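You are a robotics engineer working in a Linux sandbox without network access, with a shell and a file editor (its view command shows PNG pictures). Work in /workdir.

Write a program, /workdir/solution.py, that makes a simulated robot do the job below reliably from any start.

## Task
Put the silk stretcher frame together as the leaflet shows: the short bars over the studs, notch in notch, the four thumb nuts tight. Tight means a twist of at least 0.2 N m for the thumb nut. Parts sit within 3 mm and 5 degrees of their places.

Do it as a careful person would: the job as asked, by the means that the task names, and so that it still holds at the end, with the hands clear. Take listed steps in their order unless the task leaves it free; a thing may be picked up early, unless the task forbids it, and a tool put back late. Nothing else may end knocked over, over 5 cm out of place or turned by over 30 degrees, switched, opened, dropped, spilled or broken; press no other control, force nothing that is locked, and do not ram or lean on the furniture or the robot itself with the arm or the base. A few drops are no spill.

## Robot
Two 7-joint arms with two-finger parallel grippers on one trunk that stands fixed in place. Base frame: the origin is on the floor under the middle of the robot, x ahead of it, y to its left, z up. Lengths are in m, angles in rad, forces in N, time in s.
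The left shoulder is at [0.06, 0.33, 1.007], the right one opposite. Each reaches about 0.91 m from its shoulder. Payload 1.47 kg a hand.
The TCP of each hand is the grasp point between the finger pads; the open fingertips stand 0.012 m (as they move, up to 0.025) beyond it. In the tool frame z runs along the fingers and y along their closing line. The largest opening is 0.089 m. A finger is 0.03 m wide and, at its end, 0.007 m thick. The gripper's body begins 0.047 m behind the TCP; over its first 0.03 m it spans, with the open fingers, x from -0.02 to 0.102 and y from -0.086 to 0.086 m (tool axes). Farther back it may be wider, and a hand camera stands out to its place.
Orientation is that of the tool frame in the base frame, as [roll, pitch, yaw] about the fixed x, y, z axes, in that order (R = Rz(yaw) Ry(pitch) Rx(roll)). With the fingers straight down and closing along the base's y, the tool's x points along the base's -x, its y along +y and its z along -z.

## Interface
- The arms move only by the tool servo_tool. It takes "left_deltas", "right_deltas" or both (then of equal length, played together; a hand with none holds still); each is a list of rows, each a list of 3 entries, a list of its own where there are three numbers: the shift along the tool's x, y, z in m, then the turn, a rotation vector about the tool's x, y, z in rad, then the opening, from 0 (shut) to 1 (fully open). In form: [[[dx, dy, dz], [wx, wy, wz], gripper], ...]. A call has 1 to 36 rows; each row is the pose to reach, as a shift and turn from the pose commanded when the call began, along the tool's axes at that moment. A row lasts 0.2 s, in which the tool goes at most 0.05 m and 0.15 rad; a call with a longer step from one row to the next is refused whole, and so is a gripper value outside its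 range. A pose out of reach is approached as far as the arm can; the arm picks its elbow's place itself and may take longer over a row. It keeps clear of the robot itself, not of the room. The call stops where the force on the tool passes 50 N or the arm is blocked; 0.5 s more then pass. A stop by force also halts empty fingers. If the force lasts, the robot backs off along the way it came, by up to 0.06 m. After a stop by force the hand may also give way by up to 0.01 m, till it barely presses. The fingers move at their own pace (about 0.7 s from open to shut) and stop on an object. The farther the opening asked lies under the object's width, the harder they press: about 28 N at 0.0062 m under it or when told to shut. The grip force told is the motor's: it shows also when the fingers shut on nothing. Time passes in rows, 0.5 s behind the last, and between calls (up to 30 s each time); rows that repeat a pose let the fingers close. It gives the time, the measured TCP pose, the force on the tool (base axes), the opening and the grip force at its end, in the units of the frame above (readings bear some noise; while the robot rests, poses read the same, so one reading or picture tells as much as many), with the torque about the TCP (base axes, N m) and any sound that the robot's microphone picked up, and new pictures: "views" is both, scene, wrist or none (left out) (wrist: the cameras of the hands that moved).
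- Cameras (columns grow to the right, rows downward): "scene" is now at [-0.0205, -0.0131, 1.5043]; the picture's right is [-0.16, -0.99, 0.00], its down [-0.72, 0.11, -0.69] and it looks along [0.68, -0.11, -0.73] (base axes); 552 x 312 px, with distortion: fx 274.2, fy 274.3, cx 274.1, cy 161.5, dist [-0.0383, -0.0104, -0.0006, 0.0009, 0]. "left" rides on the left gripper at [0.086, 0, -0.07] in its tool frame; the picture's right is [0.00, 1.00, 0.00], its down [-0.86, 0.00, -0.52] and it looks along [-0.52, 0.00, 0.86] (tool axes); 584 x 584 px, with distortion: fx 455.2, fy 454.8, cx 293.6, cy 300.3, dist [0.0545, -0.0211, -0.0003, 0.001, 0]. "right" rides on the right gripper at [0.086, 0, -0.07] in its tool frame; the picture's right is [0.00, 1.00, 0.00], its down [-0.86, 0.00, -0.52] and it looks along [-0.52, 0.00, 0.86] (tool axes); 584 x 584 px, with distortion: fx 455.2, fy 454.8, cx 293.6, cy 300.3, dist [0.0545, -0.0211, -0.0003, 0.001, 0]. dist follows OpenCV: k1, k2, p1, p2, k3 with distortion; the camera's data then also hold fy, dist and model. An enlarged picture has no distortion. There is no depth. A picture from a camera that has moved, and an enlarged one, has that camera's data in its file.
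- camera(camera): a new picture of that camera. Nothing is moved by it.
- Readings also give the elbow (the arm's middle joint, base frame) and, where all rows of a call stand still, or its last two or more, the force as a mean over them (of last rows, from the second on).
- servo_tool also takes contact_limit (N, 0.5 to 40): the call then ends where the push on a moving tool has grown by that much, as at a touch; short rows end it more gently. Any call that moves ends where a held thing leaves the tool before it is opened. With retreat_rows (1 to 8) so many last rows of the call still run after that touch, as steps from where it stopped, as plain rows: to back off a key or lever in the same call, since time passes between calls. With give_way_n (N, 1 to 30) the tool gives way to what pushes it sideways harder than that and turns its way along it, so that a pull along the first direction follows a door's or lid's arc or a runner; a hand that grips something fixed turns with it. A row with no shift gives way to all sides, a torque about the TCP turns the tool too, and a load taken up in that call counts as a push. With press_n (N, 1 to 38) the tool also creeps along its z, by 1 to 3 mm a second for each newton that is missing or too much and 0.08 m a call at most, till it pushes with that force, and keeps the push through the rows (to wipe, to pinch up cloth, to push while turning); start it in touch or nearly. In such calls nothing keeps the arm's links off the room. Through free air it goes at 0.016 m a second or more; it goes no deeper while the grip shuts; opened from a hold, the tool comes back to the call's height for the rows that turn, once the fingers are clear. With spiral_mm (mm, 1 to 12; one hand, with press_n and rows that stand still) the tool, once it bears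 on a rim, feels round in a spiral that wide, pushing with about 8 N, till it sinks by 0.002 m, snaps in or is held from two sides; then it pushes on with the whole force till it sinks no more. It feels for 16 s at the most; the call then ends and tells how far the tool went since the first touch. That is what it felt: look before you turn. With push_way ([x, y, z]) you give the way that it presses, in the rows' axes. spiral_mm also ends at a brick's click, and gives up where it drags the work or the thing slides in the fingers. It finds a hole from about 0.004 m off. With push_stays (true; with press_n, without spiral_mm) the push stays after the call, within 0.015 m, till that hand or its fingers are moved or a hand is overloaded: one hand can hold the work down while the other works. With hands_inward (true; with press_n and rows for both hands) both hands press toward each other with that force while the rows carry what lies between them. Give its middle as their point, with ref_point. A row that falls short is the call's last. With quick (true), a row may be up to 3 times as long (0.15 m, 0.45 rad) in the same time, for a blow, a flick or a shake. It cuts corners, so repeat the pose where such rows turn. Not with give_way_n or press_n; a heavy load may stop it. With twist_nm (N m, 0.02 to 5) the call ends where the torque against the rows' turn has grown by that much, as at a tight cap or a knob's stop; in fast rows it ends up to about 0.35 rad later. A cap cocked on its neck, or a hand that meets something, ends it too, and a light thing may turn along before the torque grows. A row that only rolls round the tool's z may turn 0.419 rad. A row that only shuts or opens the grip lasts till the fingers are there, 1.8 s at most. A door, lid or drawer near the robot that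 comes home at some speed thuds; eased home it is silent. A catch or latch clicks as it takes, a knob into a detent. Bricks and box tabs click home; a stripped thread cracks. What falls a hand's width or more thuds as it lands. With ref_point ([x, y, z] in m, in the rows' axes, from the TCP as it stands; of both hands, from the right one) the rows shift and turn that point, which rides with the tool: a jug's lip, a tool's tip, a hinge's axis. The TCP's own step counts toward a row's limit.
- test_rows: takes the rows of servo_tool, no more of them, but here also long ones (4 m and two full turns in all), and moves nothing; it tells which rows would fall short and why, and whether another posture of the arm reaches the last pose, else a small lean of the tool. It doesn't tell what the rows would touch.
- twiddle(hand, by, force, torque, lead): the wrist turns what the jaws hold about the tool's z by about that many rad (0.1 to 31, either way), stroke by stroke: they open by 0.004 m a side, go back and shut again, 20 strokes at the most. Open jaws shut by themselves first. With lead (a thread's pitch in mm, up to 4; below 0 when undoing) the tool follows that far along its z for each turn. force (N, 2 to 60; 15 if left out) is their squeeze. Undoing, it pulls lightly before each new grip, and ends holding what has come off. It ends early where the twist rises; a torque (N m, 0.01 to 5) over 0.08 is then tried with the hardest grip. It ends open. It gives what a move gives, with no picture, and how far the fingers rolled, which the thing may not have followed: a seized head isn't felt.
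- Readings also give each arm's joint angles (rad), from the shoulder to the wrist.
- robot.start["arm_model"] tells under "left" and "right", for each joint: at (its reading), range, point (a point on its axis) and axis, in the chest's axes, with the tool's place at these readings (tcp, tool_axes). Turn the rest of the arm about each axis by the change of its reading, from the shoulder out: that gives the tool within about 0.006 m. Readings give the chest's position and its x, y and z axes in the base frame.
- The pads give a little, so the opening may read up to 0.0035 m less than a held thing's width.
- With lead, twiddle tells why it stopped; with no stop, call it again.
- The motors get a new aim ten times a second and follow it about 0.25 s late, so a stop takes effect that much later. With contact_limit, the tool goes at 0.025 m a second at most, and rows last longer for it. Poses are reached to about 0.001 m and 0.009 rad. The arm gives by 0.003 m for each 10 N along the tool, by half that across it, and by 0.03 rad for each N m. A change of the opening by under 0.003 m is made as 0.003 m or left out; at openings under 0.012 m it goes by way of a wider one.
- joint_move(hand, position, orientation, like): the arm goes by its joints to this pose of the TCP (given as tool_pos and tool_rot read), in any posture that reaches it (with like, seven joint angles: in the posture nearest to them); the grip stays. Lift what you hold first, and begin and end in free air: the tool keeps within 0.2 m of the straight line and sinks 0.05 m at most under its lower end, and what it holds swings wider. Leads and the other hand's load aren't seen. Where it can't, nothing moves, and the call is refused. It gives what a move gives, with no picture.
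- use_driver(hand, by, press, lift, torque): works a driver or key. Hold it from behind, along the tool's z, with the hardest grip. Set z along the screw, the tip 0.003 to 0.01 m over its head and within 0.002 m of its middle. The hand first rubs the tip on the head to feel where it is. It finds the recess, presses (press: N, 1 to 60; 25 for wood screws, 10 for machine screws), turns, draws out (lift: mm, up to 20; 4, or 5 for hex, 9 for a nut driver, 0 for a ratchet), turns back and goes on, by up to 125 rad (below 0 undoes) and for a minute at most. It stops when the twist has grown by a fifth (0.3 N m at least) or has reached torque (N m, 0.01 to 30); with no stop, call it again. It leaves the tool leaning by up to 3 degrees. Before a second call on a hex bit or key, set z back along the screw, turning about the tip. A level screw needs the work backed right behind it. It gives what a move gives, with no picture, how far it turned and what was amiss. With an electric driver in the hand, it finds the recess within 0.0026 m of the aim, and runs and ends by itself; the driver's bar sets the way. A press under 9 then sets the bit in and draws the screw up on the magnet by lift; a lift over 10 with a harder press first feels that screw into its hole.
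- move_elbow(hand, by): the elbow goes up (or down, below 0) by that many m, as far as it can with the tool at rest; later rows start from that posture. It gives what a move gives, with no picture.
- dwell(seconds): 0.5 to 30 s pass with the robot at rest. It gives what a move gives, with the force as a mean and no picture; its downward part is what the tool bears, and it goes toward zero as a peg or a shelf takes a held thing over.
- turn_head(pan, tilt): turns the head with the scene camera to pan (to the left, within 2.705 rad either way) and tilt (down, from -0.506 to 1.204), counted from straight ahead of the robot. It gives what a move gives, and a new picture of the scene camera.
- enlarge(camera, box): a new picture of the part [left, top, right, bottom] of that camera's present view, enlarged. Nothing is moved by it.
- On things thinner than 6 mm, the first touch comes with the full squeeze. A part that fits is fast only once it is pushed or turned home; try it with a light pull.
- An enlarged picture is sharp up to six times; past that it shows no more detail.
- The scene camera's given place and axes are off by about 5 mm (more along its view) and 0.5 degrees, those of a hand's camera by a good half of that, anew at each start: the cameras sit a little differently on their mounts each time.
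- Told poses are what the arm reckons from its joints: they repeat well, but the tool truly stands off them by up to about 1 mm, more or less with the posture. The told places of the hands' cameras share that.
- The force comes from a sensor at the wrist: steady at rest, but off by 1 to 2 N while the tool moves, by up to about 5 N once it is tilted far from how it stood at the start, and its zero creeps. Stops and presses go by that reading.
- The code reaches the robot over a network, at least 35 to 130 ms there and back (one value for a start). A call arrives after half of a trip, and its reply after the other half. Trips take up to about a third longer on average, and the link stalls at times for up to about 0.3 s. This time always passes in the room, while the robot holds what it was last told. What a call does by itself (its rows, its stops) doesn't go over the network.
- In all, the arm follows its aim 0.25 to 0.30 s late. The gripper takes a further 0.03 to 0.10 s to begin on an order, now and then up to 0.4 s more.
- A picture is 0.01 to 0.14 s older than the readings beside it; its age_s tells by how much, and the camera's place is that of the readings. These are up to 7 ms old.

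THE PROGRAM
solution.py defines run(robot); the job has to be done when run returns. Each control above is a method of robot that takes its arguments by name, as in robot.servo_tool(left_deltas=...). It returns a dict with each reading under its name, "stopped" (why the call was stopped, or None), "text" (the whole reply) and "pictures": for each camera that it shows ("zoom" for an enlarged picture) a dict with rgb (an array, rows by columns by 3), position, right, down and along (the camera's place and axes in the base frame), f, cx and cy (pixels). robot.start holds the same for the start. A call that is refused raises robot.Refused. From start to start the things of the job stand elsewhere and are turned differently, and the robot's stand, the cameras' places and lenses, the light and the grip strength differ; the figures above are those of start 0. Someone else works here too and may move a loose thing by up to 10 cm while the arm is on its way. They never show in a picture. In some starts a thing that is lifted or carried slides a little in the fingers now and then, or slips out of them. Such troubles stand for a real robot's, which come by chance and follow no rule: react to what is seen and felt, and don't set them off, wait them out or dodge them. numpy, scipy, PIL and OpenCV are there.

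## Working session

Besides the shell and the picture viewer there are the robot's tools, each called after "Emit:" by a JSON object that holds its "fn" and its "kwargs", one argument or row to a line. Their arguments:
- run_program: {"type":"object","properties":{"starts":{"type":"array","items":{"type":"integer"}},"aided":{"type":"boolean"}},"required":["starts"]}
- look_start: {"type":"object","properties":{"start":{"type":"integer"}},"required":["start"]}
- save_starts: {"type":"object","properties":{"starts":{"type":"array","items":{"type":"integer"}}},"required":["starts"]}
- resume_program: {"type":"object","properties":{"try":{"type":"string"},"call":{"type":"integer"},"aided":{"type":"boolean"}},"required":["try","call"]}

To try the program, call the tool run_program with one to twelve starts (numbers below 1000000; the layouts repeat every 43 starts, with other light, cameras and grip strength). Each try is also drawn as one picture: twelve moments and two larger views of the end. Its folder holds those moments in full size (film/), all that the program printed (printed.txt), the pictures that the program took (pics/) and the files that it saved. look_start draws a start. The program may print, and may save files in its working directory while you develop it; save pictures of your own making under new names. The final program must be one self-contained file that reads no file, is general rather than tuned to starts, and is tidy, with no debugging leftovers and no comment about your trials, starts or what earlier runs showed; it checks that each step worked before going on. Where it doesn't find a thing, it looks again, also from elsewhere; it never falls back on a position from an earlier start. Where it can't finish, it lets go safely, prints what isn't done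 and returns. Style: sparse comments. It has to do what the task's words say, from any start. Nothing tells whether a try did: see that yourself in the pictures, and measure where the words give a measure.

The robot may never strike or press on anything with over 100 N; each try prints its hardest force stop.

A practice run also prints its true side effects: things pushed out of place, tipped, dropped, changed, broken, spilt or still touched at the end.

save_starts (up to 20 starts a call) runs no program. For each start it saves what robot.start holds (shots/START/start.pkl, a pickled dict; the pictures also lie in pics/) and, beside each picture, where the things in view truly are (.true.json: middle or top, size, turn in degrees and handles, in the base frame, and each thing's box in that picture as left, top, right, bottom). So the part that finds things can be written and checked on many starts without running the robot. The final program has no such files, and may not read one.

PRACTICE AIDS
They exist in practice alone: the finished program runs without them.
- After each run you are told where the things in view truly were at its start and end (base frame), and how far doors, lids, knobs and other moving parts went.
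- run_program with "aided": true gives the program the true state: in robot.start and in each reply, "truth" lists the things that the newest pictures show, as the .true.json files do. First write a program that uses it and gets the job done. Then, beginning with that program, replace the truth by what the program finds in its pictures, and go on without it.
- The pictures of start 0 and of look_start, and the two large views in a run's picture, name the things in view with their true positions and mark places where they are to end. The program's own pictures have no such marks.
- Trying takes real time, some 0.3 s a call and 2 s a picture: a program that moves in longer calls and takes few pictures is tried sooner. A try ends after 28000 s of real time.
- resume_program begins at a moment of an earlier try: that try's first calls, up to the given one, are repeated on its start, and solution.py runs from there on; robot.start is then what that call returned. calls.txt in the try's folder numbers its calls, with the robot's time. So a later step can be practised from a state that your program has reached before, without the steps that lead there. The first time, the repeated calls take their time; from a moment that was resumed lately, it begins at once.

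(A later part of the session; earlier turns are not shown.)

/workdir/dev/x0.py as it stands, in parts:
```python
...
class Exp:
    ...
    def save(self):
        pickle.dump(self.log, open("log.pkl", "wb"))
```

```bash
cd /workdir; sed -n 1316,1646p solution.py
```

```text
    def confirm(self, found, views):
        """Adds those of the known parts that the views show in their places."""
        for part in without(self.parts, *found):
            if still_there(part, views, without(self.parts + found, part)):
                admit(found, part)

    def examine(self, hint, others):
        """Looks closely, from two sides, at a place where a part may lie."""
        arm = max(self.arms, key=lambda arm: arm.spare_reach(hint.pos))
        arm.opening = FULL_OPENING
        yaw = arm.yaw_for(hint.pos, np.copysign(2.4, arm.wrist_angle(arm.pos, arm.yaw)))
        back, aside, height = (0.02, 0.035, 0.11) if hint.kind == "nut" else (0.065, 0.06, 0.2)
        views = []
        for way in (1, -1):
            pos = hint.pos - back * heading(yaw) + way * aside * heading(hint.yaw + np.pi / 2) + height * UP
            pos[0] = min(pos[0], self.board.front + 0.24)
            pos -= 1.5 * max(0.0, 0.015 - arm.spare_reach(pos)) * heading(arm.bearing(pos))
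            self.travel(arm, pos, yaw)
            views.append(arm.look())
        return make_out(hint, views, others)

    def get_bearings(self, views):
        """Maps the bench, and calibrates the cameras on the parts."""
        self.board = Board(views)
        self.parts = flat_parts(views, self.board)
        if not self.parts:
            raise Setback("no part is to be seen")
        for arm in sorted(self.arms, key=lambda arm: arm.side * arm.pos[1]):
            self.calibrate(arm)
        self.board = Board(views)
        self.planner = Planner(self.arms, self.board)

    def calibrate(self, arm):
        """Finds how the camera sits on the hand by turning it over the parts."""
        marks = np.vstack([part.pos if part.kind == "nut" else part.joints() for part in self.parts])
        spots = [np.array([self.board.front + 0.13, y, 0.12]) for y in np.arange(-0.4, 0.41, 0.02)]
        spot = max((spot for spot in spots if arm.spare_reach(spot) > 0.03 and arm.side * spot[1] > -0.15),
                   key=lambda spot: np.exp(-(apart(marks, spot) / 0.14) ** 2).sum())
        way = np.copysign(1.0, arm.wrist_angle(arm.pos, arm.yaw))
        views = []
        for wrist, lean in ((2.2, 0.0), (0.8, 0.0), (0.0, 0.5), (-0.8, 0.0), (-2.2, 0.0)):
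            self.travel(arm, spot, arm.yaw_for(spot, way * wrist), lean)
            views.append(arm.look())
        before = arm.mount.copy()
        matches = [edges for edges in calibrate(self.parts, views) if (edges.support() or 0) > 0.75]
        if sum(any(edges.view is view for edges in matches) for view in views) < 4:
            arm.mount[:] = before
            raise Setback(f"the {arm.name} camera could not be calibrated")

    def expect(self, part, view, reach=0.007, free=()):
        """The part as the view shows it, where it should be."""
        edges = locate(part, view, reach, without(self.parts, part), free)
        if not borne_out(edges):
            raise Setback(f"a {NAME[part.kind]} is not where it should be")
        return edges.part

    def measure_joint(self, bar, point, view):
        """Measures a bar of the frame at its joint near `point`, and takes the rest of the frame along."""
        joint = nearest(self.expect(bar, view).joints(), point)
        shift = joint - nearest(bar.joints(), point)
        for part in self.frame():
            part.state[:3] += shift
        return joint

    def measure_load(self, arm, view):
        """Follows any slide of the held part since it was taken."""
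        part = arm.load
        seen = self.expect(part, view, 0.006, (Z, PITCH))
        seen.state[:3] -= arm.axes @ arm.fit_error[:3]
        seen.state[PITCH] -= arm.fit_error[3]
        shift, swing = seen.middle - part.middle, abs(seen.pitch - part.pitch)
        if part.kind == "nut":
            # A nut is too small to tell its distance, so its slide is taken to go straight down.
            ray, ahead = seen.middle - view.camera()[0], heading(arm.yaw)
            seen.put(seen.middle - ray * (shift @ ahead) / (ray @ ahead), part.yaw, seen.pitch if swing > 0.06 else part.pitch)
        elif abs(shift[2]) < 0.001 and swing < 0.012:
            seen = self.expect(part, view, 0.005)
        part.state[:] = seen.state
        arm.hold(part)

    def inspect(self, arm, bars):
        """Measures these bars from above the site."""
        arm.opening = FULL_OPENING
        self.travel(arm, *self.site.viewpoint)
        view = arm.look()
        for bar in bars:
            bar.state[:] = self.expect(bar, view).state
        return view

    # Taking and putting

    def close_on(self, arm, part, stance, shift=0.0, lean=0.0):
        yaw = stance.yaw
        arm.opening = LOOK_OPENING
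        self.travel(arm, [*grip_point(part, yaw, shift, lean)[:2], max(TRAVEL, part.heights()[1] + 0.045)], yaw, lean)
        part.state[:] = self.expect(part, arm.look()).state
        if part.kind != "nut":
            yaw += wrap(part.yaw - yaw, np.pi)
        pos = grip_point(part, yaw, shift, lean)
        yaw = arm.unwound(pos, yaw)
        arm.opening = 2 * (HALF_WIDTH + np.clip(stance.space - 0.003, 0.0025, 0.007))
        arm.go((pos + 0.03 * UP, yaw, lean), step=0.012)
        if arm.lower((pos, yaw, lean), step=0.004) > 0.003:
            raise Setback(f"the fingers met something beside a {NAME[part.kind]}")
        arm.set_opening(0.0)
        if part.kind in BARS and is_askew(part):
            part.put(part.middle, part.yaw, part.pitch, np.copysign(np.pi / 2, part.roll) * (arm.width < 0.022))
        if not (0.016 if part.roll else 0.022) < arm.width < 0.031:
            raise Setback(f"the fingers did not close on the {NAME[part.kind]}")

    def take(self, plan):
        arm, part = plan.arm, plan.part
        self.handled = part
        self.close_on(arm, part, plan.pick, plan.shift, plan.lean)
        arm.hold(part)
        if not is_askew(part):
            view = arm.look()
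            part.state[:] = self.expect(part, view, 0.004, (Z, PITCH) if part.kind in BARS and part.is_perched() else ()).state
            arm.hold(part)
            # The part is not lifted yet, so any further height or tilt that a free fit finds is the fit's own error.
            error = locate(part, view, 0.0, (), (Z, PITCH)).part.state - part.state
            arm.fit_error = np.r_[error[:3] @ arm.axes, error[PITCH]]

    def lift(self, arm):
        """A part that lies near an edge is brought in from it before it goes up."""
        height, shift = max(TRAVEL, arm.pos[2] + 0.047), self.planner.way_in(arm, self.parts)
        if np.linalg.norm(shift) > 0.007 and not arm.load.is_perched():
            low = arm.pos + 0.004 * UP
            arm.go((low, arm.yaw, arm.lean), (low + shift, arm.yaw, arm.lean), step=0.01)
        arm.rise_to(height)

    def carry(self, arm, target, yaw, aside=0.0):
        """Brings the held part over the target, or so far aside, and gives the picture from there."""
        pos, yaw, lean = arm.pose_for(target, yaw)
        self.lift(arm)
        if is_askew(arm.load):
            return self.travel(arm, [*pos[:2], TRAVEL], yaw)
        self.travel(arm, [*(pos + aside * heading(yaw))[:2], max(TRAVEL, arm.pos[2] - 0.002)], yaw, lean)
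        view = arm.look()
        self.measure_load(arm, view)
        return view

    def put_down(self, arm, target):
        arm.go(arm.pose_for(target, arm.yaw, 0.032), step=0.012)
        gap = arm.lower(arm.pose_for(target, arm.yaw), 0.002, step=0.003)
        if gap > 0.005 + 0.005 * abs(np.sin(arm.lean)):
            raise Setback(f"something is in the way of the {NAME[target.kind]}")

    def let_go(self, arm, gap=0.005):
        part = arm.load
        arm.release(gap)
        if part:
            part.put(part.middle, part.yaw, 0.0, part.roll).rest_at(part.middle)
        arm.rise_to(TRAVEL)

    def plan_aside(self, part, goals):
        """The best move to a free spot; narrow spots, and at last the reserved ground, serve if nothing else does."""
        plans = []
        for reserved, gap, penalty in ((self.reserved(part), 0.028, 0), (self.reserved(part), 0.022, 1), ([], 0.022, 20)):
            spots = self.planner.spots(part, self.parts, reserved, gap)
            if part.kind == "nut" and is_askew(part):
                plan = self.planner.tipping(part, self.parts, spots)
            else:
                plan = self.planner.detour(part, goals, self.parts, spots)
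            plans.append(plan._replace(cost=plan.cost + penalty))
            if plan.cost < NO_GAIN:
                break
        return min(plans, key=lambda plan: plan.cost)

    def set_aside(self, part, goals=None, depth=0):
        """Moves a part to a free spot, from where it can reach the goals; one that is not upright is tipped there."""
        plan = self.plan_aside(part, goals or self.site.targets(part.kind))
        if plan.cost >= NO_WAY:
            return self.make_room(part, depth)
        arm, spot = plan.arm, plan.target
        self.take(plan)
        was_askew = is_askew(part)
        spot.put(spot.middle, spot.yaw, spot.pitch, part.roll).rest_at(spot.middle)
        self.carry(arm, spot, plan.place.yaw)
        self.put_down(arm, spot)
        self.let_go(arm)
        if was_askew and part.kind in BARS:
            self.topple(part)
        elif was_askew:
            seen = self.examine(Part("nut", spot.middle * [1, 1, 0]), without(self.parts, part))
            if not seen:
                raise Setback("a thumb nut has rolled away")
            part.state[:] = seen.state

    def make_room(self, part, depth):
        """Moves the neighbour that keeps the fingers from a part, or else drags the part itself."""
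        neighbour = min(without(self.parts, part), key=lambda other: other.distance(part.rim()).min())
        is_fixed = self.mounted("short") and neighbour in self.frame()
        if depth > 1 or is_fixed or part.is_perched() or neighbour.distance(part.rim()).min() > 0.02:
            self.drag(part)
        else:
            self.set_aside(neighbour, depth=depth + 1)

    def point_at(self, part, yaw):
        """Brings a hand over the part, measures the part and shuts the fingers. Gives the arm."""
        options = [(self.planner.stance(arm, part, 0.0, 0.0, [], (yaw, yaw + np.pi)), arm) for arm in self.arms]
        stance, arm = min(options, key=lambda option: option[0])
        if stance.cost >= NO_WAY:
            raise Setback(f"a {NAME[part.kind]} is out of reach")
        self.handled = part
        arm.opening = LOOK_OPENING
        self.travel(arm, [*part.middle[:2], TRAVEL + 0.01], stance.yaw)
        part.state[:] = self.expect(part, arm.look()).state
        arm.set_opening(0.0)
        return arm

    def drag(self, part):
        """Slides a part into the open under the fingertips."""
        way = self.planner.way_out(part, self.parts)
        arm = self.point_at(part, np.arctan2(way[1], way[0]))
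        pos = np.array([*(part.middle + 0.003 * way)[:2], part.heights()[1] + TIP_LENGTH])
        arm.go((pos + 0.012 * UP, arm.yaw, 0.0), step=0.012)
        arm.lower((pos, arm.yaw, 0.0), 0.004, 3.0)
        arm.follow([(arm.pos + 0.035 * way, arm.yaw, 0.0)], 0.004, press_n=5.0)
        part.state[[X, Y]] += (arm.pos - pos)[:2]
        arm.rise_to(TRAVEL)
        arm.set_opening(LOOK_OPENING)

    def topple(self, bar):
        """Pushes a bar that lies on its side over onto its foot."""
        arm = self.point_at(bar, bar.yaw)
        way = np.sign(bar.roll) * heading(bar.yaw + np.pi / 2)
        pos = bar.middle - 0.024 * way + (0.01 + TIP_LENGTH) * UP
        arm.go((pos + 0.02 * UP, arm.yaw, 0.0), step=0.012)
        arm.lower((pos, arm.yaw, 0.0))
        arm.follow([(arm.pos + 0.036 * way, arm.yaw, 0.0)], 0.004, contact_limit=8.0)
        arm.rise_to(TRAVEL)
        arm.set_opening(LOOK_OPENING)

    def plan_delivery(self, movers, targets):
        """A direct move of one of the parts to one of the targets, after detours if there is none."""
        for _ in range(4):
            plan = self.planner.delivery(movers, targets, self.parts)
            if plan:
                return plan
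            self.set_aside(min(movers, key=lambda part: self.planner.ease(part, self.parts)), [target.pos for target in targets])
        raise Setback(f"a {NAME[movers[0].kind]} cannot be brought to its place")

    def feel_onto_studs(self, arm, target, above, force):
        """Lowers the held part, trying places round the aim till it sinks over the studs."""
        arm.go(arm.pose_for(target, arm.yaw, above), step=0.01)
        weight = arm.weigh()
        for offset in (np.zeros(3), *ring(0.0013, 6), *(ring(0.0026, 7) if target.kind == "nut" else ())):
            pos, yaw, lean = arm.pose_for(target, arm.yaw)
            if offset.any():
                arm.go((pos + offset + above * UP, yaw, lean), step=0.01)
            gap = arm.press((pos + offset, yaw, lean), force)
            if -0.003 < gap < 0.002:
                return
            arm.rise_to(pos[2] + above)
            if arm.weigh() > weight + FRAME_PULL:
                # The frame comes up with the part, so that has caught after all.
                arm.press((pos + offset, yaw, lean), force)
                return
            if gap < 0:
                break
            self.measure_load(arm, arm.look())
        raise Setback(f"the {NAME[target.kind]} does not go over its stud")

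    # The leaflet's steps

    def unstack(self):
        """Lays parts that have fallen onto others back on the bench, the topmost first."""
        for _ in range(8):
            perched = [part for part in without(self.parts, *self.mounted("nut")) if part.is_perched()]
            if not perched:
                return
            part = max(perched, key=lambda part: part.middle[2])
            self.set_aside(part)
            if part.kind in BARS:
                self.survey()
        raise Setback("parts are left lying on each other")

    def clear_site(self):
        for _ in range(10):
            blockers = [part for part in self.loose("short") + self.loose("nut") if clearance(part.rim(), self.reserved(part)) < FINGER_ROOM]
            if not blockers:
                return
            self.set_aside(min(blockers, key=lambda part: self.planner.ease(part, self.parts)))
        raise Setback("the place for the frame does not get clear")

    def lay_long_bars(self):
        """Lays the long bars side by side, as far apart as the holes of the short bars."""
        for attempt in range(9):
            bars = self.of("long")
            laid = [bar for bar in bars if self.mounted("short") or self.site.has_in_lane(bar)]
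            if laid:
                options = [self.planner.delivery(without(bars, bar), [self.partner_of(bar)], self.parts) for bar in laid]
                plan = min(filter(None, options), key=lambda plan: plan.cost, default=None)
                plan = plan or self.plan_delivery(without(bars, laid[0]), [self.partner_of(laid[0])])
                self.inspect(plan.arm, laid)
                plan = plan._replace(target=self.partner_of(without(bars, plan.part)[0]))
                if len(laid) == 2 and misplacement(plan.part, plan.target) < 0.0009 + 0.0001 * attempt:
                    return
            else:
                plan = self.plan_delivery(bars, self.site.lanes)
            arm = plan.arm
            self.take(plan)
            if plan.part not in laid:
                self.carry(arm, plan.target, plan.place.yaw)
                self.put_down(arm, plan.target)
            if laid:
                self.slide_to(arm, plan.target)
            self.let_go(arm)
        raise Setback("the long bars do not come to lie parallel")

    def slide_to(self, arm, target):
        """Slides the held bar on the bench till the arm's readings put its studs at the target's."""
        for _ in range(3):
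            pos, yaw, _ = arm.pose_for(target, arm.yaw)
            arm.go((np.array([*pos[:2], arm.pos[2]]), yaw, arm.lean), step=0.004)
            if misplacement(arm.load, target) < 0.0006:
                return

    def seat_short_bar(self):
        plan = self.plan_delivery(self.loose("short"), self.free_seats())
        arm, bar = plan.arm, plan.part
        self.take(plan)
        view = self.carry(arm, plan.target, plan.place.yaw)
        self.measure_joint(min(self.of("long"), key=lambda long: long.distance(view.camera()[0])), plan.target.pos, view)
        self.feel_onto_studs(arm, self.seat_near(plan.target.pos), 0.024, 8.0)
        self.let_go(arm)
        seen = self.expect(bar, arm.look(), 0.003, (Z, PITCH))
        if seen.joints()[:, 2].max() > 0.005 or not self.is_mounted(seen):
            raise Setback("a short bar does not sit in its notches")
```

```bash
cd /workdir; sed -n 1646,1864p solution.py; sed -n 744,932p solution.py
```

```text
    def upright_nuts(self):
        """The loose nuts that lie collar down; one is turned over if there is none."""
        for _ in range(6):
            nuts = [nut for nut in self.loose("nut") if not is_askew(nut)]
            if nuts:
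                return nuts
            self.set_aside(min(self.loose("nut"), key=lambda nut: nut.tilt))
        raise Setback("a thumb nut does not come to lie collar down")

    def start_nut(self):
        free = [stud for stud in self.studs() if all(apart(stud, nut.pos) > 0.01 for nut in self.mounted("nut"))]
        plan = self.plan_delivery(self.upright_nuts(), [Part("nut", stud + THREAD_START * UP) for stud in free])
        arm, nut, stud = plan.arm, plan.part, plan.target.pos
        self.take(plan)
        yaw = max((arm.yaw_for(stud, wrist) for wrist in (1.5, 2.3)), key=lambda yaw: self.planner.safety(stud + 0.04 * heading(yaw)))
        view = self.carry(arm, plan.target, yaw, 0.04)
        stud = self.measure_joint(min(self.of("long"), key=lambda bar: bar.distance(stud)), stud, view)
        target = Part("nut", stud + THREAD_START * UP)
        arm.go(arm.pose_for(target, arm.yaw, 0.02), step=0.02)
        self.feel_onto_studs(arm, target, 0.009, 3.0)
        arm.load = None
        arm.servo(rolls(0.0, 3.0, 0.0))
        arm.release()
        arm.rise_to(TRAVEL + 0.01)
        nut.state[:] = self.expect(nut, arm.look(), 0.004).state
        nut.state[PITCH] = 0.0

    def hold_frame(self, arm):
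        bar = max(self.mounted("short"), key=lambda bar: arm.side * bar.pos[1])
        self.close_on(arm, bar, self.planner.stance(arm, bar, 0.0, 0.0, without(self.parts, bar)))

    def measure_racking(self, arm):
        """The angle by which the long bars fail to lie abreast, and the yaw that the short bars have when they do."""
        nuts = self.mounted("nut")
        view = self.inspect(arm, self.of("long") + self.mounted("short"))
        for bar in self.of("long"):
            if not view.sees(np.array([bar.point(way * 0.156, 0.0, HEIGHT["long"]) for way in (1, -1)])).any():
                raise Setback("the ends of a long bar are out of sight")
        for nut in nuts:
            nut.state[[X, Y]] = nearest(self.studs(), nut.pos)[:2]
        one, other = self.of("long")
        square = one.yaw + wrap(other.yaw - one.yaw, np.pi) / 2 + np.pi / 2
        return wrap(np.arctan2(*(one.pos - other.pos)[1::-1]) - square, np.pi), square

    def square_frame(self, arm, allowance):
        """The notches have play, so a short bar is turned till the frame is square but for what tightening will add."""
        for attempt in range(4):
            angle, square = self.measure_racking(arm)
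            error = angle + allowance
            if abs(error) < 0.006:
                return
            self.hold_frame(arm)
            aim = square - allowance - (0.5 * error if attempt else 0.0)
            yaw = arm.yaw + wrap(aim - arm.yaw, np.pi)
            arm.go((arm.pos, yaw - np.copysign(NOTCH_PLAY, error), 0.0))
            arm.go((arm.pos, yaw, 0.0))
            self.let_go(arm)

    def reach_round(self, arm, nut):
        """Measures a mounted nut from two sides and puts the open fingers round it. Gives the hand's pose."""
        self.handled = nut
        arm.opening = LOOK_OPENING
        above = np.array([*nut.pos[:2], TRAVEL + 0.01])
        self.travel(arm, above, arm.yaw_for(above, -1.5))
        views = [arm.look()]
        arm.go((above, arm.yaw_for(above, 1.5), 0.0))
        views.append(arm.look())
        fits = [locate(nut, view, 0.007) for view in views]
        if not all(map(borne_out, fits)):
            raise Setback("a thumb nut is not on its stud")
        for edges in fits:
            edges.part = nut
        adjust(fits, [([(nut.state, index)], 0.01) for index in (X, Y, Z)], 8)
        pos = np.array([*nut.pos[:2], HEIGHT["short"] + 0.005 + TIP_LENGTH])
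        start = pos, arm.yaw_for(pos, 1.5), 0.0
        arm.opening = STROKE_OPENING
        if arm.lower(start, step=0.004) > 0.003:
            raise Setback("the fingers met something beside a thumb nut")
        return start

    def loosen(self, arm, nut):
        self.reach_round(arm, nut)
        self.tight = without(self.tight, nut)
        arm.servo(rolls(0.0, 3.0, STROKE_OPENING) + rolls(3.0, 0.0, 0.0))
        self.let_go(arm)

    def tighten(self, arm, nut):
        """Screws a nut down stroke by stroke, and pulls it tight."""
        start = self.reach_round(arm, nut)
        for _ in range(12):
            resisted = arm.servo(2 * (rolls(0.0, 3.0, 0.0) + rolls(3.0, 0.0, STROKE_OPENING)), twist_nm=0.1)
            if resisted and self.pull_tight(arm, start):
                break
        else:
            raise Setback("a thumb nut does not get tight")
        arm.rise_to(TRAVEL + 0.01)
        nut.state[Z] = HEIGHT["short"]
        seen = self.expect(nut, arm.look(), 0.005)
        if apart(seen.pos, nut.pos) > 0.0018:
            raise Setback("a thumb nut has stuck above the bar")
        self.tight.append(nut)

    def pull_tight(self, arm, start):
        """Turns on in small steps, reading the twist at rest; ends open at `start`. Gives whether it is tight."""
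        arm.set_opening(STROKE_OPENING)
        arm.go(start)
        slack = arm.torque[2]
        arm.set_opening(0.0)
        twists = []
        while len(twists) < 36 and not (twists and max(twists) > TWIST_WANTED):
            arm.servo([arm.row(spin=[0.0, 0.0, 0.03])])
            twists.append(arm.torque[2] - slack)
        arm.set_opening(STROKE_OPENING)
        arm.go(start)
        return max(twists) > TWIST_NEEDED

    def turn_nuts(self, action, nuts):
        """Each hand works the nuts on its side while the other keeps the frame from turning."""
        for arm, helper in itertools.permutations(self.arms):
            share = [nut for nut in nuts if arm.side * (nut.pos[1] - self.site.centre[1]) > 0]
            if share:
                self.hold_frame(helper)
                for nut in share:
                    action(arm, nut)
                self.let_go(helper)

    def tighten_nuts(self):
        """Squares the frame and tightens it. If it is clamped out of square, the nuts are slackened first."""
        self.site = self.frame_site()
        arm = max(self.arms, key=lambda arm: arm.spare_reach(*self.site.viewpoint))
        angle = self.measure_racking(arm)[0] if self.tight else 0.0
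        if abs(angle) > RACKING_LIMIT:
            self.turn_nuts(self.loosen, self.mounted("nut"))
            self.tight = []
        if not self.tight:
            self.square_frame(arm, TIGHTENING_TWIST + np.clip(angle / 2, -0.01, 0.01))
        self.turn_nuts(self.tighten, without(self.mounted("nut"), *self.tight))
        if abs(self.measure_racking(arm)[0]) > RACKING_LIMIT:
            raise Setback("the frame is out of square")

    def assemble(self):
        if not self.board:
            self.find_bench()
        self.survey()
        if self.mounted("short"):
            self.site = self.frame_site()
        elif not self.site:
            self.site = self.planner.choose_site(self.parts)
        self.unstack()
        while self.loose("short"):
            self.clear_site()
            self.lay_long_bars()
            self.seat_short_bar()
        while self.loose("nut"):
            self.start_nut()
        self.tighten_nuts()
        if not self.survey():
            raise Setback("not all parts are to be seen")
        if self.left_to_do():
            raise Setback("the last look shows that something is left to do")

    def lay_down_load(self, arm):
        """Puts the held part on the nearest free spot that the arm gets to."""
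        part = arm.load
        pitch = arm.load_pitch if part.kind == "nut" and abs(arm.load_pitch) > 0.6 else 0.0
        for spot in itertools.islice(self.planner.spots(part, self.parts, self.reserved(part)), 0, 600, 12):
            spot = Part(part.kind, spot.pos, spot.yaw, pitch, part.roll).rest_at(spot.pos)
            stance = self.planner.stance(arm, spot, 0.0, 0.0, without(self.parts, part))
            if stance.cost + self.planner.spot_cost(part, spot) < 4:
                try:
                    self.travel(arm, *arm.pose_for(spot, stance.yaw, 0.05))
                    return self.put_down(arm, spot)
                except Setback as setback:
                    print(f"Setback: {setback}.")
                    if not arm.load:
                        return

    def free_hands(self):
        """Sets down whatever is held and lifts the hands well clear. The part last handled has to be found anew."""
        for arm in self.arms:
            if arm.load and arm.load.heights()[0] > 0.005:
                self.lay_down_load(arm)
            if arm.pos[2] < 0.12:
                arm.release()
                arm.follow([(np.array([*arm.pos[:2], 0.125]), arm.yaw, arm.lean)], 0.015)
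        self.parts, self.handled = without(self.parts, self.handled), None

    def start_over(self, attempt):
        """Prepares a new attempt, which looks from slightly other places than the last."""
        self.free_hands()
        self.sidestep = -0.01 * heading(0.75 * (2 * attempt % 5 - 2))

    def withdraw(self):
        self.free_hands()
        for arm in sorted(self.arms, key=lambda arm: -arm.side * arm.pos[1]) if self.board else ():
            self.park(arm)


def run(robot):
    job = Job(robot)
    troubles, setbacks = (Setback, robot.Refused, ValueError, IndexError), []
    while len(setbacks) < 30 and not (setbacks and setbacks.count(setbacks[-1]) > 5):
        try:
            if setbacks:
                job.start_over(len(setbacks))
            job.assemble()
            print("The frame is together and its four thumb nuts are tight.")
            break
        except troubles as setback:
            print(f"Setback: {setback}.")
            setbacks.append((str(setback), job.left_to_do()))
    else:
        print(f"Not done. Left are {job.left_to_do() or 'the last checks'}.")
    for _ in range(3):
        try:
            return job.withdraw()
        except troubles as setback:
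            print(f"Setback: {setback}.")
class Arm:
    """One arm, with the part that it holds. A pose is (position, yaw, lean)."""

    def __init__(self, robot, name):
        self.robot, self.name = robot, name
        self.side = 1.0 if name == "left" else -1.0
        self.mount = np.r_[np.zeros(6), BENCH_HEIGHT]
        first_joint = robot.start["arm_model"][name]["point"][0]
        self.shoulder = np.array(robot.start["chest position"]) + first_joint - BENCH_HEIGHT * UP
        self.opening = FULL_OPENING
        self.load = self.load_offset = self.load_yaw = self.load_pitch = self.fit_error = None
        self.biases = []
        self.read(robot.start)
        self.aim = self.told, self.axes

    pos = property(lambda self: self.told - self.mount[6] * UP)

    def read(self, reply):
        def get(key):
            return np.array(reply[f"{self.name}_{key}"], float)

        self.reply = reply
        self.joints, self.torque, self.width = get("joint angles"), get("torque"), float(get("width"))
        self.axes = Rotation.from_euler("xyz", get("tool_rot")).as_matrix()
        # The position readings are brought into line with the camera's told place.
        picture = (reply.get("pictures") or {}).get(self.name)
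        if picture:
            self.biases.append(picture["position"] - self.axes @ CAMERA_AT - get("tool_pos"))
        self.told = get("tool_pos") + (self.biases[-1] if picture else np.mean(self.biases, axis=0))
        self.lean = np.arctan2(self.axes[2, 0], -self.axes[2, 2])
        yaw = np.arctan2(-self.axes[0, 1], self.axes[1, 1])
        self.yaw = self.unwound(self.pos, yaw, self.side * self.joints[6])
        if self.load:
            self.load.put(self.pos + self.axes @ self.load_offset, self.yaw + self.load_yaw, self.lean + self.load_pitch, self.load.roll)

    def bearing(self, pos):
        return np.arctan2(pos[1] - self.shoulder[1], pos[0] - self.shoulder[0])

    def yaw_for(self, pos, wrist):
        return self.bearing(pos) + np.pi + wrist

    def wrist_angle(self, pos, yaw):
        return wrap(yaw - self.yaw_for(pos, 0.0))

    def unwound(self, pos, yaw, wrist=0.0):
        """The same yaw, counted so that going straight to it never crosses the last joint's stop."""
        return self.yaw_for(pos, wrist + wrap(self.wrist_angle(pos, yaw) - wrist))

    def spare_reach(self, pos, yaw=0.0, lean=0.0):
        along = tool_axes(yaw, lean)[:, 2] if lean else -UP
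        span = pos - WRIST_BACK * along - self.shoulder
        axial = span @ along
        stretch = np.hypot(np.sqrt(span @ span - axial ** 2) - WRIST_ASIDE, axial)
        return min(ARM_LENGTH - stretch, self.side * pos[1] + 0.26)

    def reaches(self, point):
        return self.spare_reach(np.array([*point[:2], TRAVEL])) > 0.012

    def look(self):
        pictures = self.robot.camera(camera=self.name)["pictures"]
        self.read({**self.reply, "pictures": pictures})
        picture = pictures[self.name]
        return View(picture, self.mount)

    def row(self, shift=(0.0, 0.0, 0.0), spin=(0.0, 0.0, 0.0)):
        return [np.asarray(shift).tolist(), np.asarray(spin).tolist(), min(self.opening / FULL_OPENING, 1.0)]

    def servo(self, rows, trust=0.0, **options):
        """Plays rows; gives whether they were stopped. Rows count from the commanded pose, so that is tracked."""
        reply = self.robot.servo_tool(**{f"{self.name}_deltas": rows}, views="none", **options)
        self.read(reply)
        pos, axes = self.aim[0] + self.aim[1] @ rows[-1][0], self.aim[1] @ turn(rows[-1][1])
        lag, twist = self.told - pos, Rotation.from_matrix(axes.T @ self.axes).as_rotvec()
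        if reply["stopped"] or np.linalg.norm(lag) > 0.005:
            trust = 1.0
        self.aim = pos + trust * lag, axes @ turn(trust * twist)
        if self.load and self.width < 0.012:
            kind, self.load = self.load.kind, None
            raise Setback(f"the {NAME[kind]} slipped out of the fingers")
        return bool(reply["stopped"])

    def follow(self, poses, step, **options):
        """Goes through the poses along straight lines; gives whether it was stopped."""
        last = np.r_[self.aim[0] - self.mount[6] * UP, self.yaw, self.lean]
        path = []
        for pose in poses:
            gap = np.r_[tuple(pose)] - last
            count = int(np.ceil(max(np.linalg.norm(gap[:3]) / step, np.linalg.norm(gap[3:]) / 0.125, 1e-6)))
            path += [last + gap * k / count for k in range(1, count + 1)]
            last = path[-1]
        path.append(last)
        while path:
            count = 1
            while count < min(len(path), 36) and abs(path[count][3] - self.yaw) < 2.8:
                count += 1
            if abs(path[count - 1][3] - self.yaw) > 0.5 or apart(path[count - 1], self.pos) > 0.1:
                self.raise_elbow()
            pos, axes = self.aim
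            rows = [self.row((q[:3] + self.mount[6] * UP - pos) @ axes, Rotation.from_matrix(axes.T @ tool_axes(*q[3:])).as_rotvec())
                    for q in path[:count]]
            path = path[count:]
            if self.servo(rows, 0.0 if options or path else 0.3, **options):
                return True
        return False

    def gets_to(self, *poses, step=0.04):
        if self.follow(poses, step):
            raise Setback(f"the {self.name} arm met something on its way")
        return np.linalg.norm(self.pos - poses[-1][0]) <= 0.008

    def go(self, *poses, step=0.04):
        if not self.gets_to(*poses, step=step):
            raise Setback(f"the {self.name} arm fell short")

    def raise_elbow(self):
        """As the hand turns, the elbow swings aside; left alone it would end up on the bench."""
        upper_arm = np.array(self.reply[f"{self.name}_elbow"]) - self.shoulder
        sideways = heading(self.bearing(self.pos - WRIST_BACK * self.axes[:, 2]) + np.pi / 2)
        if abs(upper_arm @ sideways) > ELBOW_SWING:
            with contextlib.suppress(self.robot.Refused):
                self.read(self.robot.move_elbow(hand=self.name, by=0.3))
                self.aim = self.told, self.axes

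    def is_twisted(self):
        """Whether the shoulder joints have wound up against each other. With a load, more of that is put up with."""
        return abs(self.joints[0]) > 2.5 or (abs(self.joints[2]) > 0.9 and not self.load)

    def untwist(self, pos, yaw):
        """Goes by the joints to a pose in free air, with the elbow upright; gives whether there was a way."""
        posture = [-self.side * self.bearing(pos), 0.0, 0.0, 1.6, 0.0, 1.6, self.side * self.wrist_angle(pos, yaw)]
        try:
            self.read(self.robot.joint_move(hand=self.name, position=(pos + self.mount[6] * UP).tolist(), like=posture,
                                            orientation=Rotation.from_matrix(tool_axes(yaw)).as_euler("xyz").tolist()))
        except self.robot.Refused:
            return False
        self.aim = self.told, self.axes
        return True

    def rise_to(self, height):
        if self.pos[2] < height:
            self.go((np.array([*self.pos[:2], height]), self.yaw, self.lean), step=0.015)

    def lower(self, pose, beyond=0.0, force=4.0, step=0.002):
        """Feels its way down to the pose, or a little beyond; gives how far above the pose it ended."""
        pos, yaw, lean = pose
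        self.follow([(pos - beyond * UP, yaw, lean)], step, contact_limit=force)
        return self.pos[2] - pos[2]

    def press(self, pose, force):
        """Like lower, but tries again: a brush against a stud or the pull of its thread also ends a move."""
        for _ in range(3):
            gap = self.lower(pose, 0.004, force)
            if gap < 0.001:
                break
        return gap

    def weigh(self):
        """The downward pull on the tool at rest."""
        return -self.robot.dwell(seconds=1.0)[f"{self.name}_force"][2]

    def set_opening(self, opening):
        self.opening = opening
        self.servo([self.row()])

    def hold(self, part):
        """Notes where the part lies in the hand; from now on it rides along."""
        self.load = part.square_to(self.yaw)
        self.load_offset = (part.middle - self.pos) @ self.axes
        self.load_yaw, self.load_pitch = part.yaw - self.yaw, part.pitch - self.lean

    def pose_for(self, target, yaw, height=0.0):
        """The pose near `yaw` that brings the held part to the target, or so much higher."""
        if target.kind != "nut":
            yaw += wrap(target.yaw - self.load_yaw - yaw, np.pi)
        lean = wrap(target.pitch - self.load_pitch)
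        pos = target.middle + height * UP - tool_axes(yaw, lean) @ self.load_offset
        return pos, self.unwound(pos, yaw), lean

    def release(self, gap=0.005):
        self.load = None
        self.set_opening(min(self.width + 2 * gap, FULL_OPENING))


Stance = namedtuple("Stance", "cost yaw space")
Plan = namedtuple("Plan", "cost part target arm shift lean pick place")
NO_PLAN = Plan(np.inf, *[None] * 7)
NO_GAIN, NO_WAY = 10.0, 50.0
GRIP_SHIFTS = {"long": (0, 0.02, -0.02, 0.04, -0.04), "short": (0, 0.025, -0.025), "nut": (0, 0.006, -0.006)}
```

```bash
cd /workdir; ls runs/052_start7050/pics | grep png | sed -n 55,85p | tr '\n' ' '; echo; cat build.sh; sed -n 1,200p src/z_dev.py; sed -n 963,1070p solution.py
```

```text
1111_left.png 1119_left.png 1121_left.png 1123_left.png 112_left.png 1132_left.png 1135_right.png 1141_left.png 1144_left.png 1164_left.png 1168_left.png 116_right.png 1171_left.png 118_right.png 1201_left.png 1207_left.png 1212_right.png 1215_right.png 1237_right.png 123_left.png 1240_right.png 1243_right.png 125_left.png 128_left.png 1301_right.png 1307_left.png 1309_left.png 1311_left.png 1314_right.png 1316_right.png 132_left.png 
#!/bin/bash
# build.sh [final | resume STATE.pkl [survey]]
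cd /workdir
if [ "$1" = final ]; then cat src/[a-e]_*.py | grep -v '# DEV$' | sed 's/  # FINAL$//' > solution.py
else cat src/[a-e]_*.py src/z_dev.py | grep -v '# FINAL$' > solution.py; fi
if [ "$1" = resume ]; then python -c "
import base64,zlib,sys
print('_RESUME, _RESURVEY =', repr(base64.b64encode(zlib.compress(open('$2','rb').read()))), ',', bool('$3'))" >> solution.py; fi
python -m py_compile solution.py && wc -l solution.py
if [ "$1" = short ]; then echo "SKIP_TIGHTEN = True" >> solution.py; fi


import pickle, time as _time
np.set_printoptions(precision=2, suppress=True, linewidth=250)
_DEV = {"job": None, "n": 0, "setbacks": 0, "t0": _time.time()}
MAX_SETBACKS = 14
FAULTS = {}
SKIP_TIGHTEN = FORCE_PULL = False
_RESUME, _RESURVEY = None, False


def note(*words):
    job = _DEV["job"]
    t = max(arm.reply["time_s"] for arm in job.arms) if job else 0
    with open("notes.txt", "a") as f:
        print(f"{t:6.1f} c{_DEV.get('calls', 0)}", *words, file=f)


def shares(edges):
    return "/".join("-" if s is None else f"{s:.2f}" for s in map(edges.support, range(2 if edges.part.kind == "nut" else 6)))


def keep(picture, arm):
    _DEV["n"] += 1
    name = f"v{_DEV['n']:03d}"
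    job = _DEV["job"]
    cv2.imwrite(name + ".png", np.asarray(picture["rgb"])[..., ::-1])
    pickle.dump(dict({k: v for k, v in picture.items() if k != "rgb"}, mount=arm.mount.copy(), arm=arm.name, pos=arm.pos, yaw=arm.yaw,
                     parts=[(p.kind, p.state.copy()) for p in job.parts]), open(name + ".pkl", "wb"))
    return name


class _Counting:
    def __init__(self, robot):
        self._robot = robot

    def __getattr__(self, name):
        thing = getattr(self._robot, name)
        if name in ("start", "Refused"):
            return thing

        def call(**kw):
            _DEV["calls"] = _DEV.get("calls", 0) + 1
            reply = thing(**kw)
            for side in ("left", "right"):
                z = reply.get(side + "_elbow", [0, 0, 9])[2]
                if z < _DEV.get("elbow", 9) - 0.005:
                    _DEV["elbow"] = z
                    if z < 1.16:
                        note("LOW", side, reply[side + "_elbow"], reply[side + "_joint angles"], reply[side + "_tool_pos"])
            truth = reply.get("truth") or ()
            for item in truth.get("things", ()) if isinstance(truth, dict) else truth:
                if "centre" in item:
                    _DEV.setdefault("truth", {})[item["name"][0], tuple(np.round(item["centre"], 3))] = item
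            for line in reply.get("text", "").splitlines():
                if "sound" in line or "heard" in line or "thud" in line or "crack" in line:
                    note("SOUND", line)
            if reply.get("stopped") and "by as much as was asked" not in reply["stopped"] and "torque grew" not in reply["stopped"]:
                note("STOPPED", reply["stopped"])
            return reply
        return call


def dev_start(job, robot):
    _DEV["job"] = job
    for arm in job.arms:
        arm.robot = _Counting(robot)
    if _RESUME:
        import base64, zlib
        d = pickle.loads(zlib.decompress(base64.b64decode(_RESUME)))
        _DEV["calls"] = d["calls"]
        _DEV["resumed"] = not _RESURVEY
        for arm, state in zip(job.arms, d["arms"]):
            arm.__dict__.update(state)
        job.board = Board.__new__(Board)
        job.board.__dict__.update(d["board"])
        job.parts = [Part(k, s[:3], *s[3:]) for k, s in d["parts"]]
        job.tight = [job.parts[i] for i in d["tight"]]
        for arm in job.arms:
            arm.read(robot.start)
        job.site = d["site"] and Site(*d["site"])
        job.planner = Planner(job.arms, job.board) if d["site"] else None


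def dev_truth(job):
    truth = _DEV.pop("truth", {})
    if truth:
        note("truth", *[f"{t['name'][0]}{np.round((np.array(t['centre']) - [0, 0, 0.9]) * 1e3).astype(int).tolist()}y{t['yaw']:.0f}t{t['tilt']}"
                        for t in sorted(truth.values(), key=lambda t: t["name"]) if "bar" in t["name"] or "nut" in t["name"]])


_carry = Job.carry


def _faulty_carry(self, arm, target, yaw, aside=0.0):
    """Test only: lets the part fall over another one."""
    rng = _DEV.setdefault("rng", np.random.default_rng(int(abs(arm.pos[0]) * 1e6)))
    kind = arm.load.kind
    if FAULTS.get(kind, 0) > 0 and not is_askew(arm.load) and rng.random() < 0.6:
        others = [p for p in without(self.parts, arm.load) if arm.spare_reach(p.pos + TRAVEL * UP) > 0.04 and (kind != "nut" or p.kind != "nut")]
        if others:
            FAULTS[kind] -= 1
            other = others[rng.integers(len(others))]
            point = other.point(rng.uniform(-1, 1) * HALF_LENGTH[other.kind] * 0.9, rng.uniform(-0.022, 0.022))
            point[0] = np.clip(point[0], self.board.front + 0.06, self.board.front + 0.2)
            if arm.spare_reach(point + TRAVEL * UP) < 0.01:
                point = other.pos
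            if self.board.margin(point[None]) < 0.06:
                FAULTS[kind] += 1
                return _carry(self, arm, target, yaw, aside)
            yaw = arm.yaw_for(point, rng.uniform(-1.6, 1.6))
            if kind != "nut" and other.kind != "nut" and rng.random() < 0.6:
                yaw += wrap(other.yaw + rng.uniform(-0.15, 0.15) - yaw, np.pi)
            self.travel(arm, [*point[:2], TRAVEL], yaw)
            note("FAULT", kind, arm.load.state * 1e3)
            arm.load, arm.opening = None, 0.06
            arm.servo([arm.row()] * 3)
            arm.set_opening(0.0)
            raise Setback(f"injected drop of a {kind} {FAULTS[kind]}")
    return _carry(self, arm, target, yaw, aside)


Job.carry = _faulty_carry


_square = Job.square_frame


def _faulty_square(self, arm, allowance):
    """Test only: leaves the frame racked the first time."""
    if FAULTS.get("rack"):
        FAULTS["rack"] -= 1
        angle, square = self.measure_racking(arm)
        self.hold_frame(arm)
        arm.go((arm.pos, arm.yaw + wrap(square + 0.05 * np.sign(angle) - arm.yaw, np.pi), 0.0))
        self.let_go(arm)
        self.measure_racking(arm)
    else:
        _square(self, arm, allowance)


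Job.square_frame = _faulty_square


def dev_resumed():
    return _DEV.pop("resumed", False)


def dev_mark(job):
    _DEV.pop("truth", None)
    d = dict(calls=_DEV.get("calls", 0), board={k: np.float32(v) if np.ndim(v) else v for k, v in job.board.__dict__.items()},
             arms=[{k: v for k, v in arm.__dict__.items() if k not in ("robot", "reply", "load")} for arm in job.arms],
             parts=[(p.kind, p.state.copy()) for p in job.parts], tight=[i for i, p in enumerate(job.parts) if p in job.tight],
             site=job.site and tuple(job.site.centre[:2]))
    pickle.dump(d, open(f"state_{d['calls']}.pkl", "wb"))
    note("mark")


def dev_setback(job, setback):
    note("SETBACK", setback)
    if not isinstance(setback, Setback):
        import traceback
        note("SETBACK trace", traceback.format_exc())
    _DEV["setbacks"] += 1
    if _DEV["setbacks"] > MAX_SETBACKS:
        raise SystemExit("too many setbacks")
class Site:
    """Where the frame is built, with its long bars across the robot's front."""

    def __init__(self, x, y):
        self.centre = np.array([x, y, 0.0])
        self.lanes = [Part("long", [x + way * HOLE_AT, y, 0.0], np.pi / 2) for way in (1, -1)]
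        self.ends = [Part("short", [x, y + way * STUD_AT, 0.0]) for way in (1, -1)]
        self.studs = np.vstack([lane.joints() for lane in self.lanes])
        self.viewpoint = np.array([x - 0.05, y, 0.215]), np.pi, 0.4

    def distance(self, points):
        over = np.abs(np.asarray(points)[..., :2] - self.centre[:2]) - [HALF_LENGTH["short"], HALF_LENGTH["long"]]
        return np.linalg.norm(np.maximum(over, 0), axis=-1)

    def has_in_lane(self, bar):
        return any(lane.distance(bar.joints()).max() < -0.004 and apart(lane.pos, bar.pos) < 0.012 for lane in self.lanes)

    def targets(self, kind):
        return {"long": [lane.pos for lane in self.lanes], "short": [end.pos for end in self.ends], "nut": self.studs}[kind]


class Planner:
    """Chooses where to build, and how to take and put each part."""

    def __init__(self, arms, board):
        self.arms, self.board = arms, board

    def choose_site(self, parts):
        xs = self.board.front + np.arange(0.11, 0.161, 0.01)
        sites = [Site(x, y) for x in xs for y in np.arange(-0.3, 0.301, 0.01)]
        site = min(sites, key=lambda site: self.site_cost(site, parts))
        if self.site_cost(site, parts) >= NO_WAY:
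            raise Setback("there is no place on the bench that both arms reach")
        return site

    def site_cost(self, site, parts):
        reach = min(arm.spare_reach(stud + 0.1 * UP) for arm in self.arms for stud in site.studs
                    if arm.side * (stud[1] - site.centre[1]) > 0)
        if reach < 0.01 or min(arm.spare_reach(*site.viewpoint) for arm in self.arms) < 0.005:
            return NO_WAY
        margin = self.board.margin(np.vstack([bar.rim() for bar in site.lanes + site.ends]))
        swing = self.board.room(np.vstack([stud + ring(0.112, 16) + 0.1 * UP for stud in site.studs]))
        if margin < 0.004 or swing < 0.0:
            return NO_WAY
        cost = 3 * shortfall(reach, 0.05) + 2 * shortfall(margin, 0.03) + 3 * shortfall(swing, 0.02)
        cost += sum(part.kind != "long" and clearance(part.rim(), [site]) < FINGER_ROOM for part in parts)
        for kind in COUNT:
            relays = np.reshape([not any(arm.reaches(part.pos) and arm.reaches(target) for arm in self.arms)
                                 for part in parts if part.kind == kind for target in site.targets(kind)], (-1, COUNT[kind]))
            cost += (1.0 if kind == "nut" else 3.0) * relays[linear_sum_assignment(relays)].sum()
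        return cost + abs(site.centre[1])

    def stance(self, arm, part, shift, lean, others, yaws=None):
        """The best way to have the fingers round a part that lies so."""
        best = Stance(np.inf, 0.0, 0.0)
        in_the_way = obstacles(part, others, min(foot_point(part, part.yaw, way * shift)[2] for way in (1, -1)))
        if yaws is None:
            any_way = part.kind == "nut" and np.sin(part.tilt) < 0.2
            yaws = np.arange(24) * np.pi / 12 if any_way else (part.yaw, part.yaw + np.pi)
        for yaw in yaws:
            pos = grip_point(part, yaw, shift, lean)
            reach = arm.spare_reach(np.array([*pos[:2], max(TRAVEL, pos[2] + 0.045)]), yaw, lean)
            wrist = WRIST_RANGE - abs(arm.wrist_angle(pos, yaw))
            if reach < 0.002 or wrist < 0:
                continue
            room = self.board.room(pos + HAND @ tool_axes(yaw, lean).T)
            space = clearance(foot_point(part, yaw, shift) + FINGERS @ rot_z(yaw).T, in_the_way)
            cost = (2 * shortfall(reach, 0.04) + shortfall(wrist, 0.9) + 3 * shortfall(room, 0.02) + 4 * shortfall(space, 0.014)
                    + 0.05 * abs(arm.wrist_angle(pos, yaw)) + NO_WAY * (space < 0.001))
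            best = min(best, Stance(cost, yaw, space))
        return best

    def picks(self, part, parts, leans=(0.0,), shifts=None, yaws=None):
        """Plans, still without a target, for all ways to take the part; the best first."""
        plans = []
        for arm, shift, lean in itertools.product(self.arms, shifts or GRIP_SHIFTS[part.kind], leans):
            pick = self.stance(arm, part, shift, lean, without(parts, part), yaws)
            cost = pick.cost + (500 if part.kind == "nut" else 25) * abs(shift) + 5 * abs(lean)
            cost += 0.3 * (not arm.reaches(part.pos) or arm.side * part.pos[1] < 0)
            plans.append(Plan(cost, part, None, arm, shift, lean, pick, None))
        return sorted((plan for plan in plans if np.isfinite(plan.cost)), key=lambda plan: plan.cost)

    def ease(self, part, parts):
        return min((plan.cost for plan in self.picks(part, parts)), default=NO_WAY / 2)

    def complete(self, picks, target, parts):
        """The best of the picks for bringing the part to this target."""
        best = NO_PLAN
        for plan in picks:
            if plan.cost < best.cost:
                place = self.stance(plan.arm, target, plan.shift, plan.lean, without(parts, plan.part))
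                if plan.cost + place.cost < best.cost:
                    best = plan._replace(cost=plan.cost + place.cost, target=target, place=place)
        return best

    def delivery(self, movers, targets, parts):
        """The best direct move of one of the movers to one of the targets, if there is a fair one."""
        plans = []
        for part in movers:
            picks = self.picks(part, parts)
            rivals = [other for other in without(parts, part) if other.kind == part.kind]
            plans += [self.complete(picks, target, parts) for target in targets if clearance(target.rim(), rivals) > 0.008]
        return min((plan for plan in plans if plan.cost < 16), key=lambda plan: plan.cost + self.flexibility(plan), default=None)

    def flexibility(self, plan):
        """What both arms reach is left for later."""
        return sum(all(arm.reaches(thing.pos) for arm in self.arms) for thing in (plan.part, plan.target))
```

```bash
cd /workdir; grep -n "DEV" src/e_job.py | sed -n 1,80p | cut -c1-210; ls runs/052_start7050/pics/*.png | xargs -n1 basename | sort -n | awk -F_ '$1>160 && $1<260' | tr '\n' ' '
```

```text
96:                note("twisted", arm.name, arm.pos, arm.joints, is_retry, bool(arm.load))  # DEV
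159:            note("survey", len(views), len(found), *[f"{part.kind[0]}{np.round(part.state * 1e3).astype(int).tolist()}" for part in found])  # DEV
160:            dev_truth(self)  # DEV
216:        note("calibrated", arm.name, arm.mount * 1e3, len(matches))  # DEV
224:        note("expect", part.kind, (edges.part.state - part.state) * 1e3, shares(edges))  # DEV
250:        if abs(seen.pos[2] - part.pos[2]) > 0.001 or abs(seen.pitch - part.pitch) > 0.01:  # DEV
251:            note("SLID", (seen.state - part.state) * 1e3)  # DEV
280:        note("closed", arm.name, part.kind, f"w {arm.width * 1e3:.1f}", arm.reply[arm.name + "_grip_force"], (arm.pos - pos) * 1e3, arm.joints)  # DEV
287:        note("take", plan.arm.name, plan.part.kind, plan.part.pos * 1e3, "->", plan.target.pos * 1e3, f"cost {plan.cost:.1f} shift {plan.shift} lean {plan.lean} space {plan.pick.space:.3f}")  # DEV
304:            note("inward", arm.load.kind, arm.load.middle * 1e3, shift * 1e3, f"{self.planner.safety(arm.load.middle):.3f} -> {self.planner.safety(arm.load.middle + shift):.3f}")  # DEV
323:        note("put", f"{gap * 1e3:.1f}")  # DEV
394:        note("drag", arm.name, part.kind, part.pos * 1e3, way)  # DEV
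399:        note("dragged", (arm.pos - pos) * 1e3)  # DEV
412:        note("toppled", arm.name, bar.state * 1e3, (arm.pos - pos) * 1e3)  # DEV
434:            note("feel", target.kind, offset[:2] * 1e3, (arm.load.pos - target.pos) * 1e3, arm.reply[arm.name + "_force"])  # DEV
435:            gap = 0.003 if FORCE_PULL and not offset.any() else gap  # DEV
439:            note("pull", target.kind, f"{weight:.2f} {arm.weigh() - weight:.2f}")  # DEV
443:                note("back", (arm.load.pos - target.pos) * 1e3, arm.reply[arm.name + "_force"])  # DEV
483:                note("pair", f"{misplacement(plan.part, plan.target) * 1e3:.2f}")  # DEV
503:            note("slide", f"{misplacement(arm.load, target) * 1e3:.2f}")  # DEV
561:        note("racking", f"{wrap(np.arctan2(*(one.pos - other.pos)[1::-1]) - square, np.pi) * 1e3:.1f}", arm.name)  # DEV
593:        note("nut at", nut.pos * 1e3, [shares(edges) for edges in fits])  # DEV
605:        note("loosened", arm.torque, arm.reply["stopped"])  # DEV
613:            note("strokes", (arm.pos - start[0]) * 1e3, f"wrist {arm.wrist_angle(arm.pos, arm.yaw):.2f}", arm.torque, arm.reply[arm.name + "_force"], arm.reply["stopped"])  # DEV
635:        note("twists", np.array(twists), f"w {arm.width * 1e3:.1f}")  # DEV
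667:        if not dev_resumed():  # DEV
668:            self.survey()  # DEV
674:            note("site", self.site.centre * 1e3, f"front {self.board.front:.3f} cost {self.planner.site_cost(self.site, self.parts):.1f}")  # DEV
675:        dev_mark(self)  # DEV
678:            dev_mark(self)  # DEV
683:            dev_mark(self)  # DEV
685:        dev_mark(self)  # DEV
686:        if SKIP_TIGHTEN: return  # DEV
732:    dev_start(job, robot)  # DEV
738:                dev_mark(job)  # DEV
744:            dev_setback(job, setback)  # DEV
162_right.png 167_right.png 171_right.png 181_left.png 184_left.png 188_left.png 193_left.png 196_left.png 200_left.png 209_left.png 211_left.png 215_left.png 222_left.png 224_left.png 228_left.png 236_left.png 238_left.png 242_left.png 247_left.png 250_left.png 254_left.png 
```

```bash
cd /workdir; python - <<'E'
from PIL import Image, ImageDraw
names=['209','211','215','222','224','228']
M=Image.new('RGB',(584*3,584*2))
for i,n in enumerate(names):
    im=Image.open(f'runs/052_start7050/pics/{n}_left.png').convert('RGB')
    ImageDraw.Draw(im).text((5,5),n,fill=(255,0,0))
    M.paste(im,((i%3)*584,(i//3)*584))
M.save('dev/m7050.png')
E
./build.sh; sed -i 's/^MAX_SETBACKS = 14/MAX_SETBACKS = 3/' solution.py; tail -3 solution.py
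```

```text
2074 solution.py
    _DEV["setbacks"] += 1
    if _DEV["setbacks"] > MAX_SETBACKS:
        raise SystemExit("too many setbacks")
```

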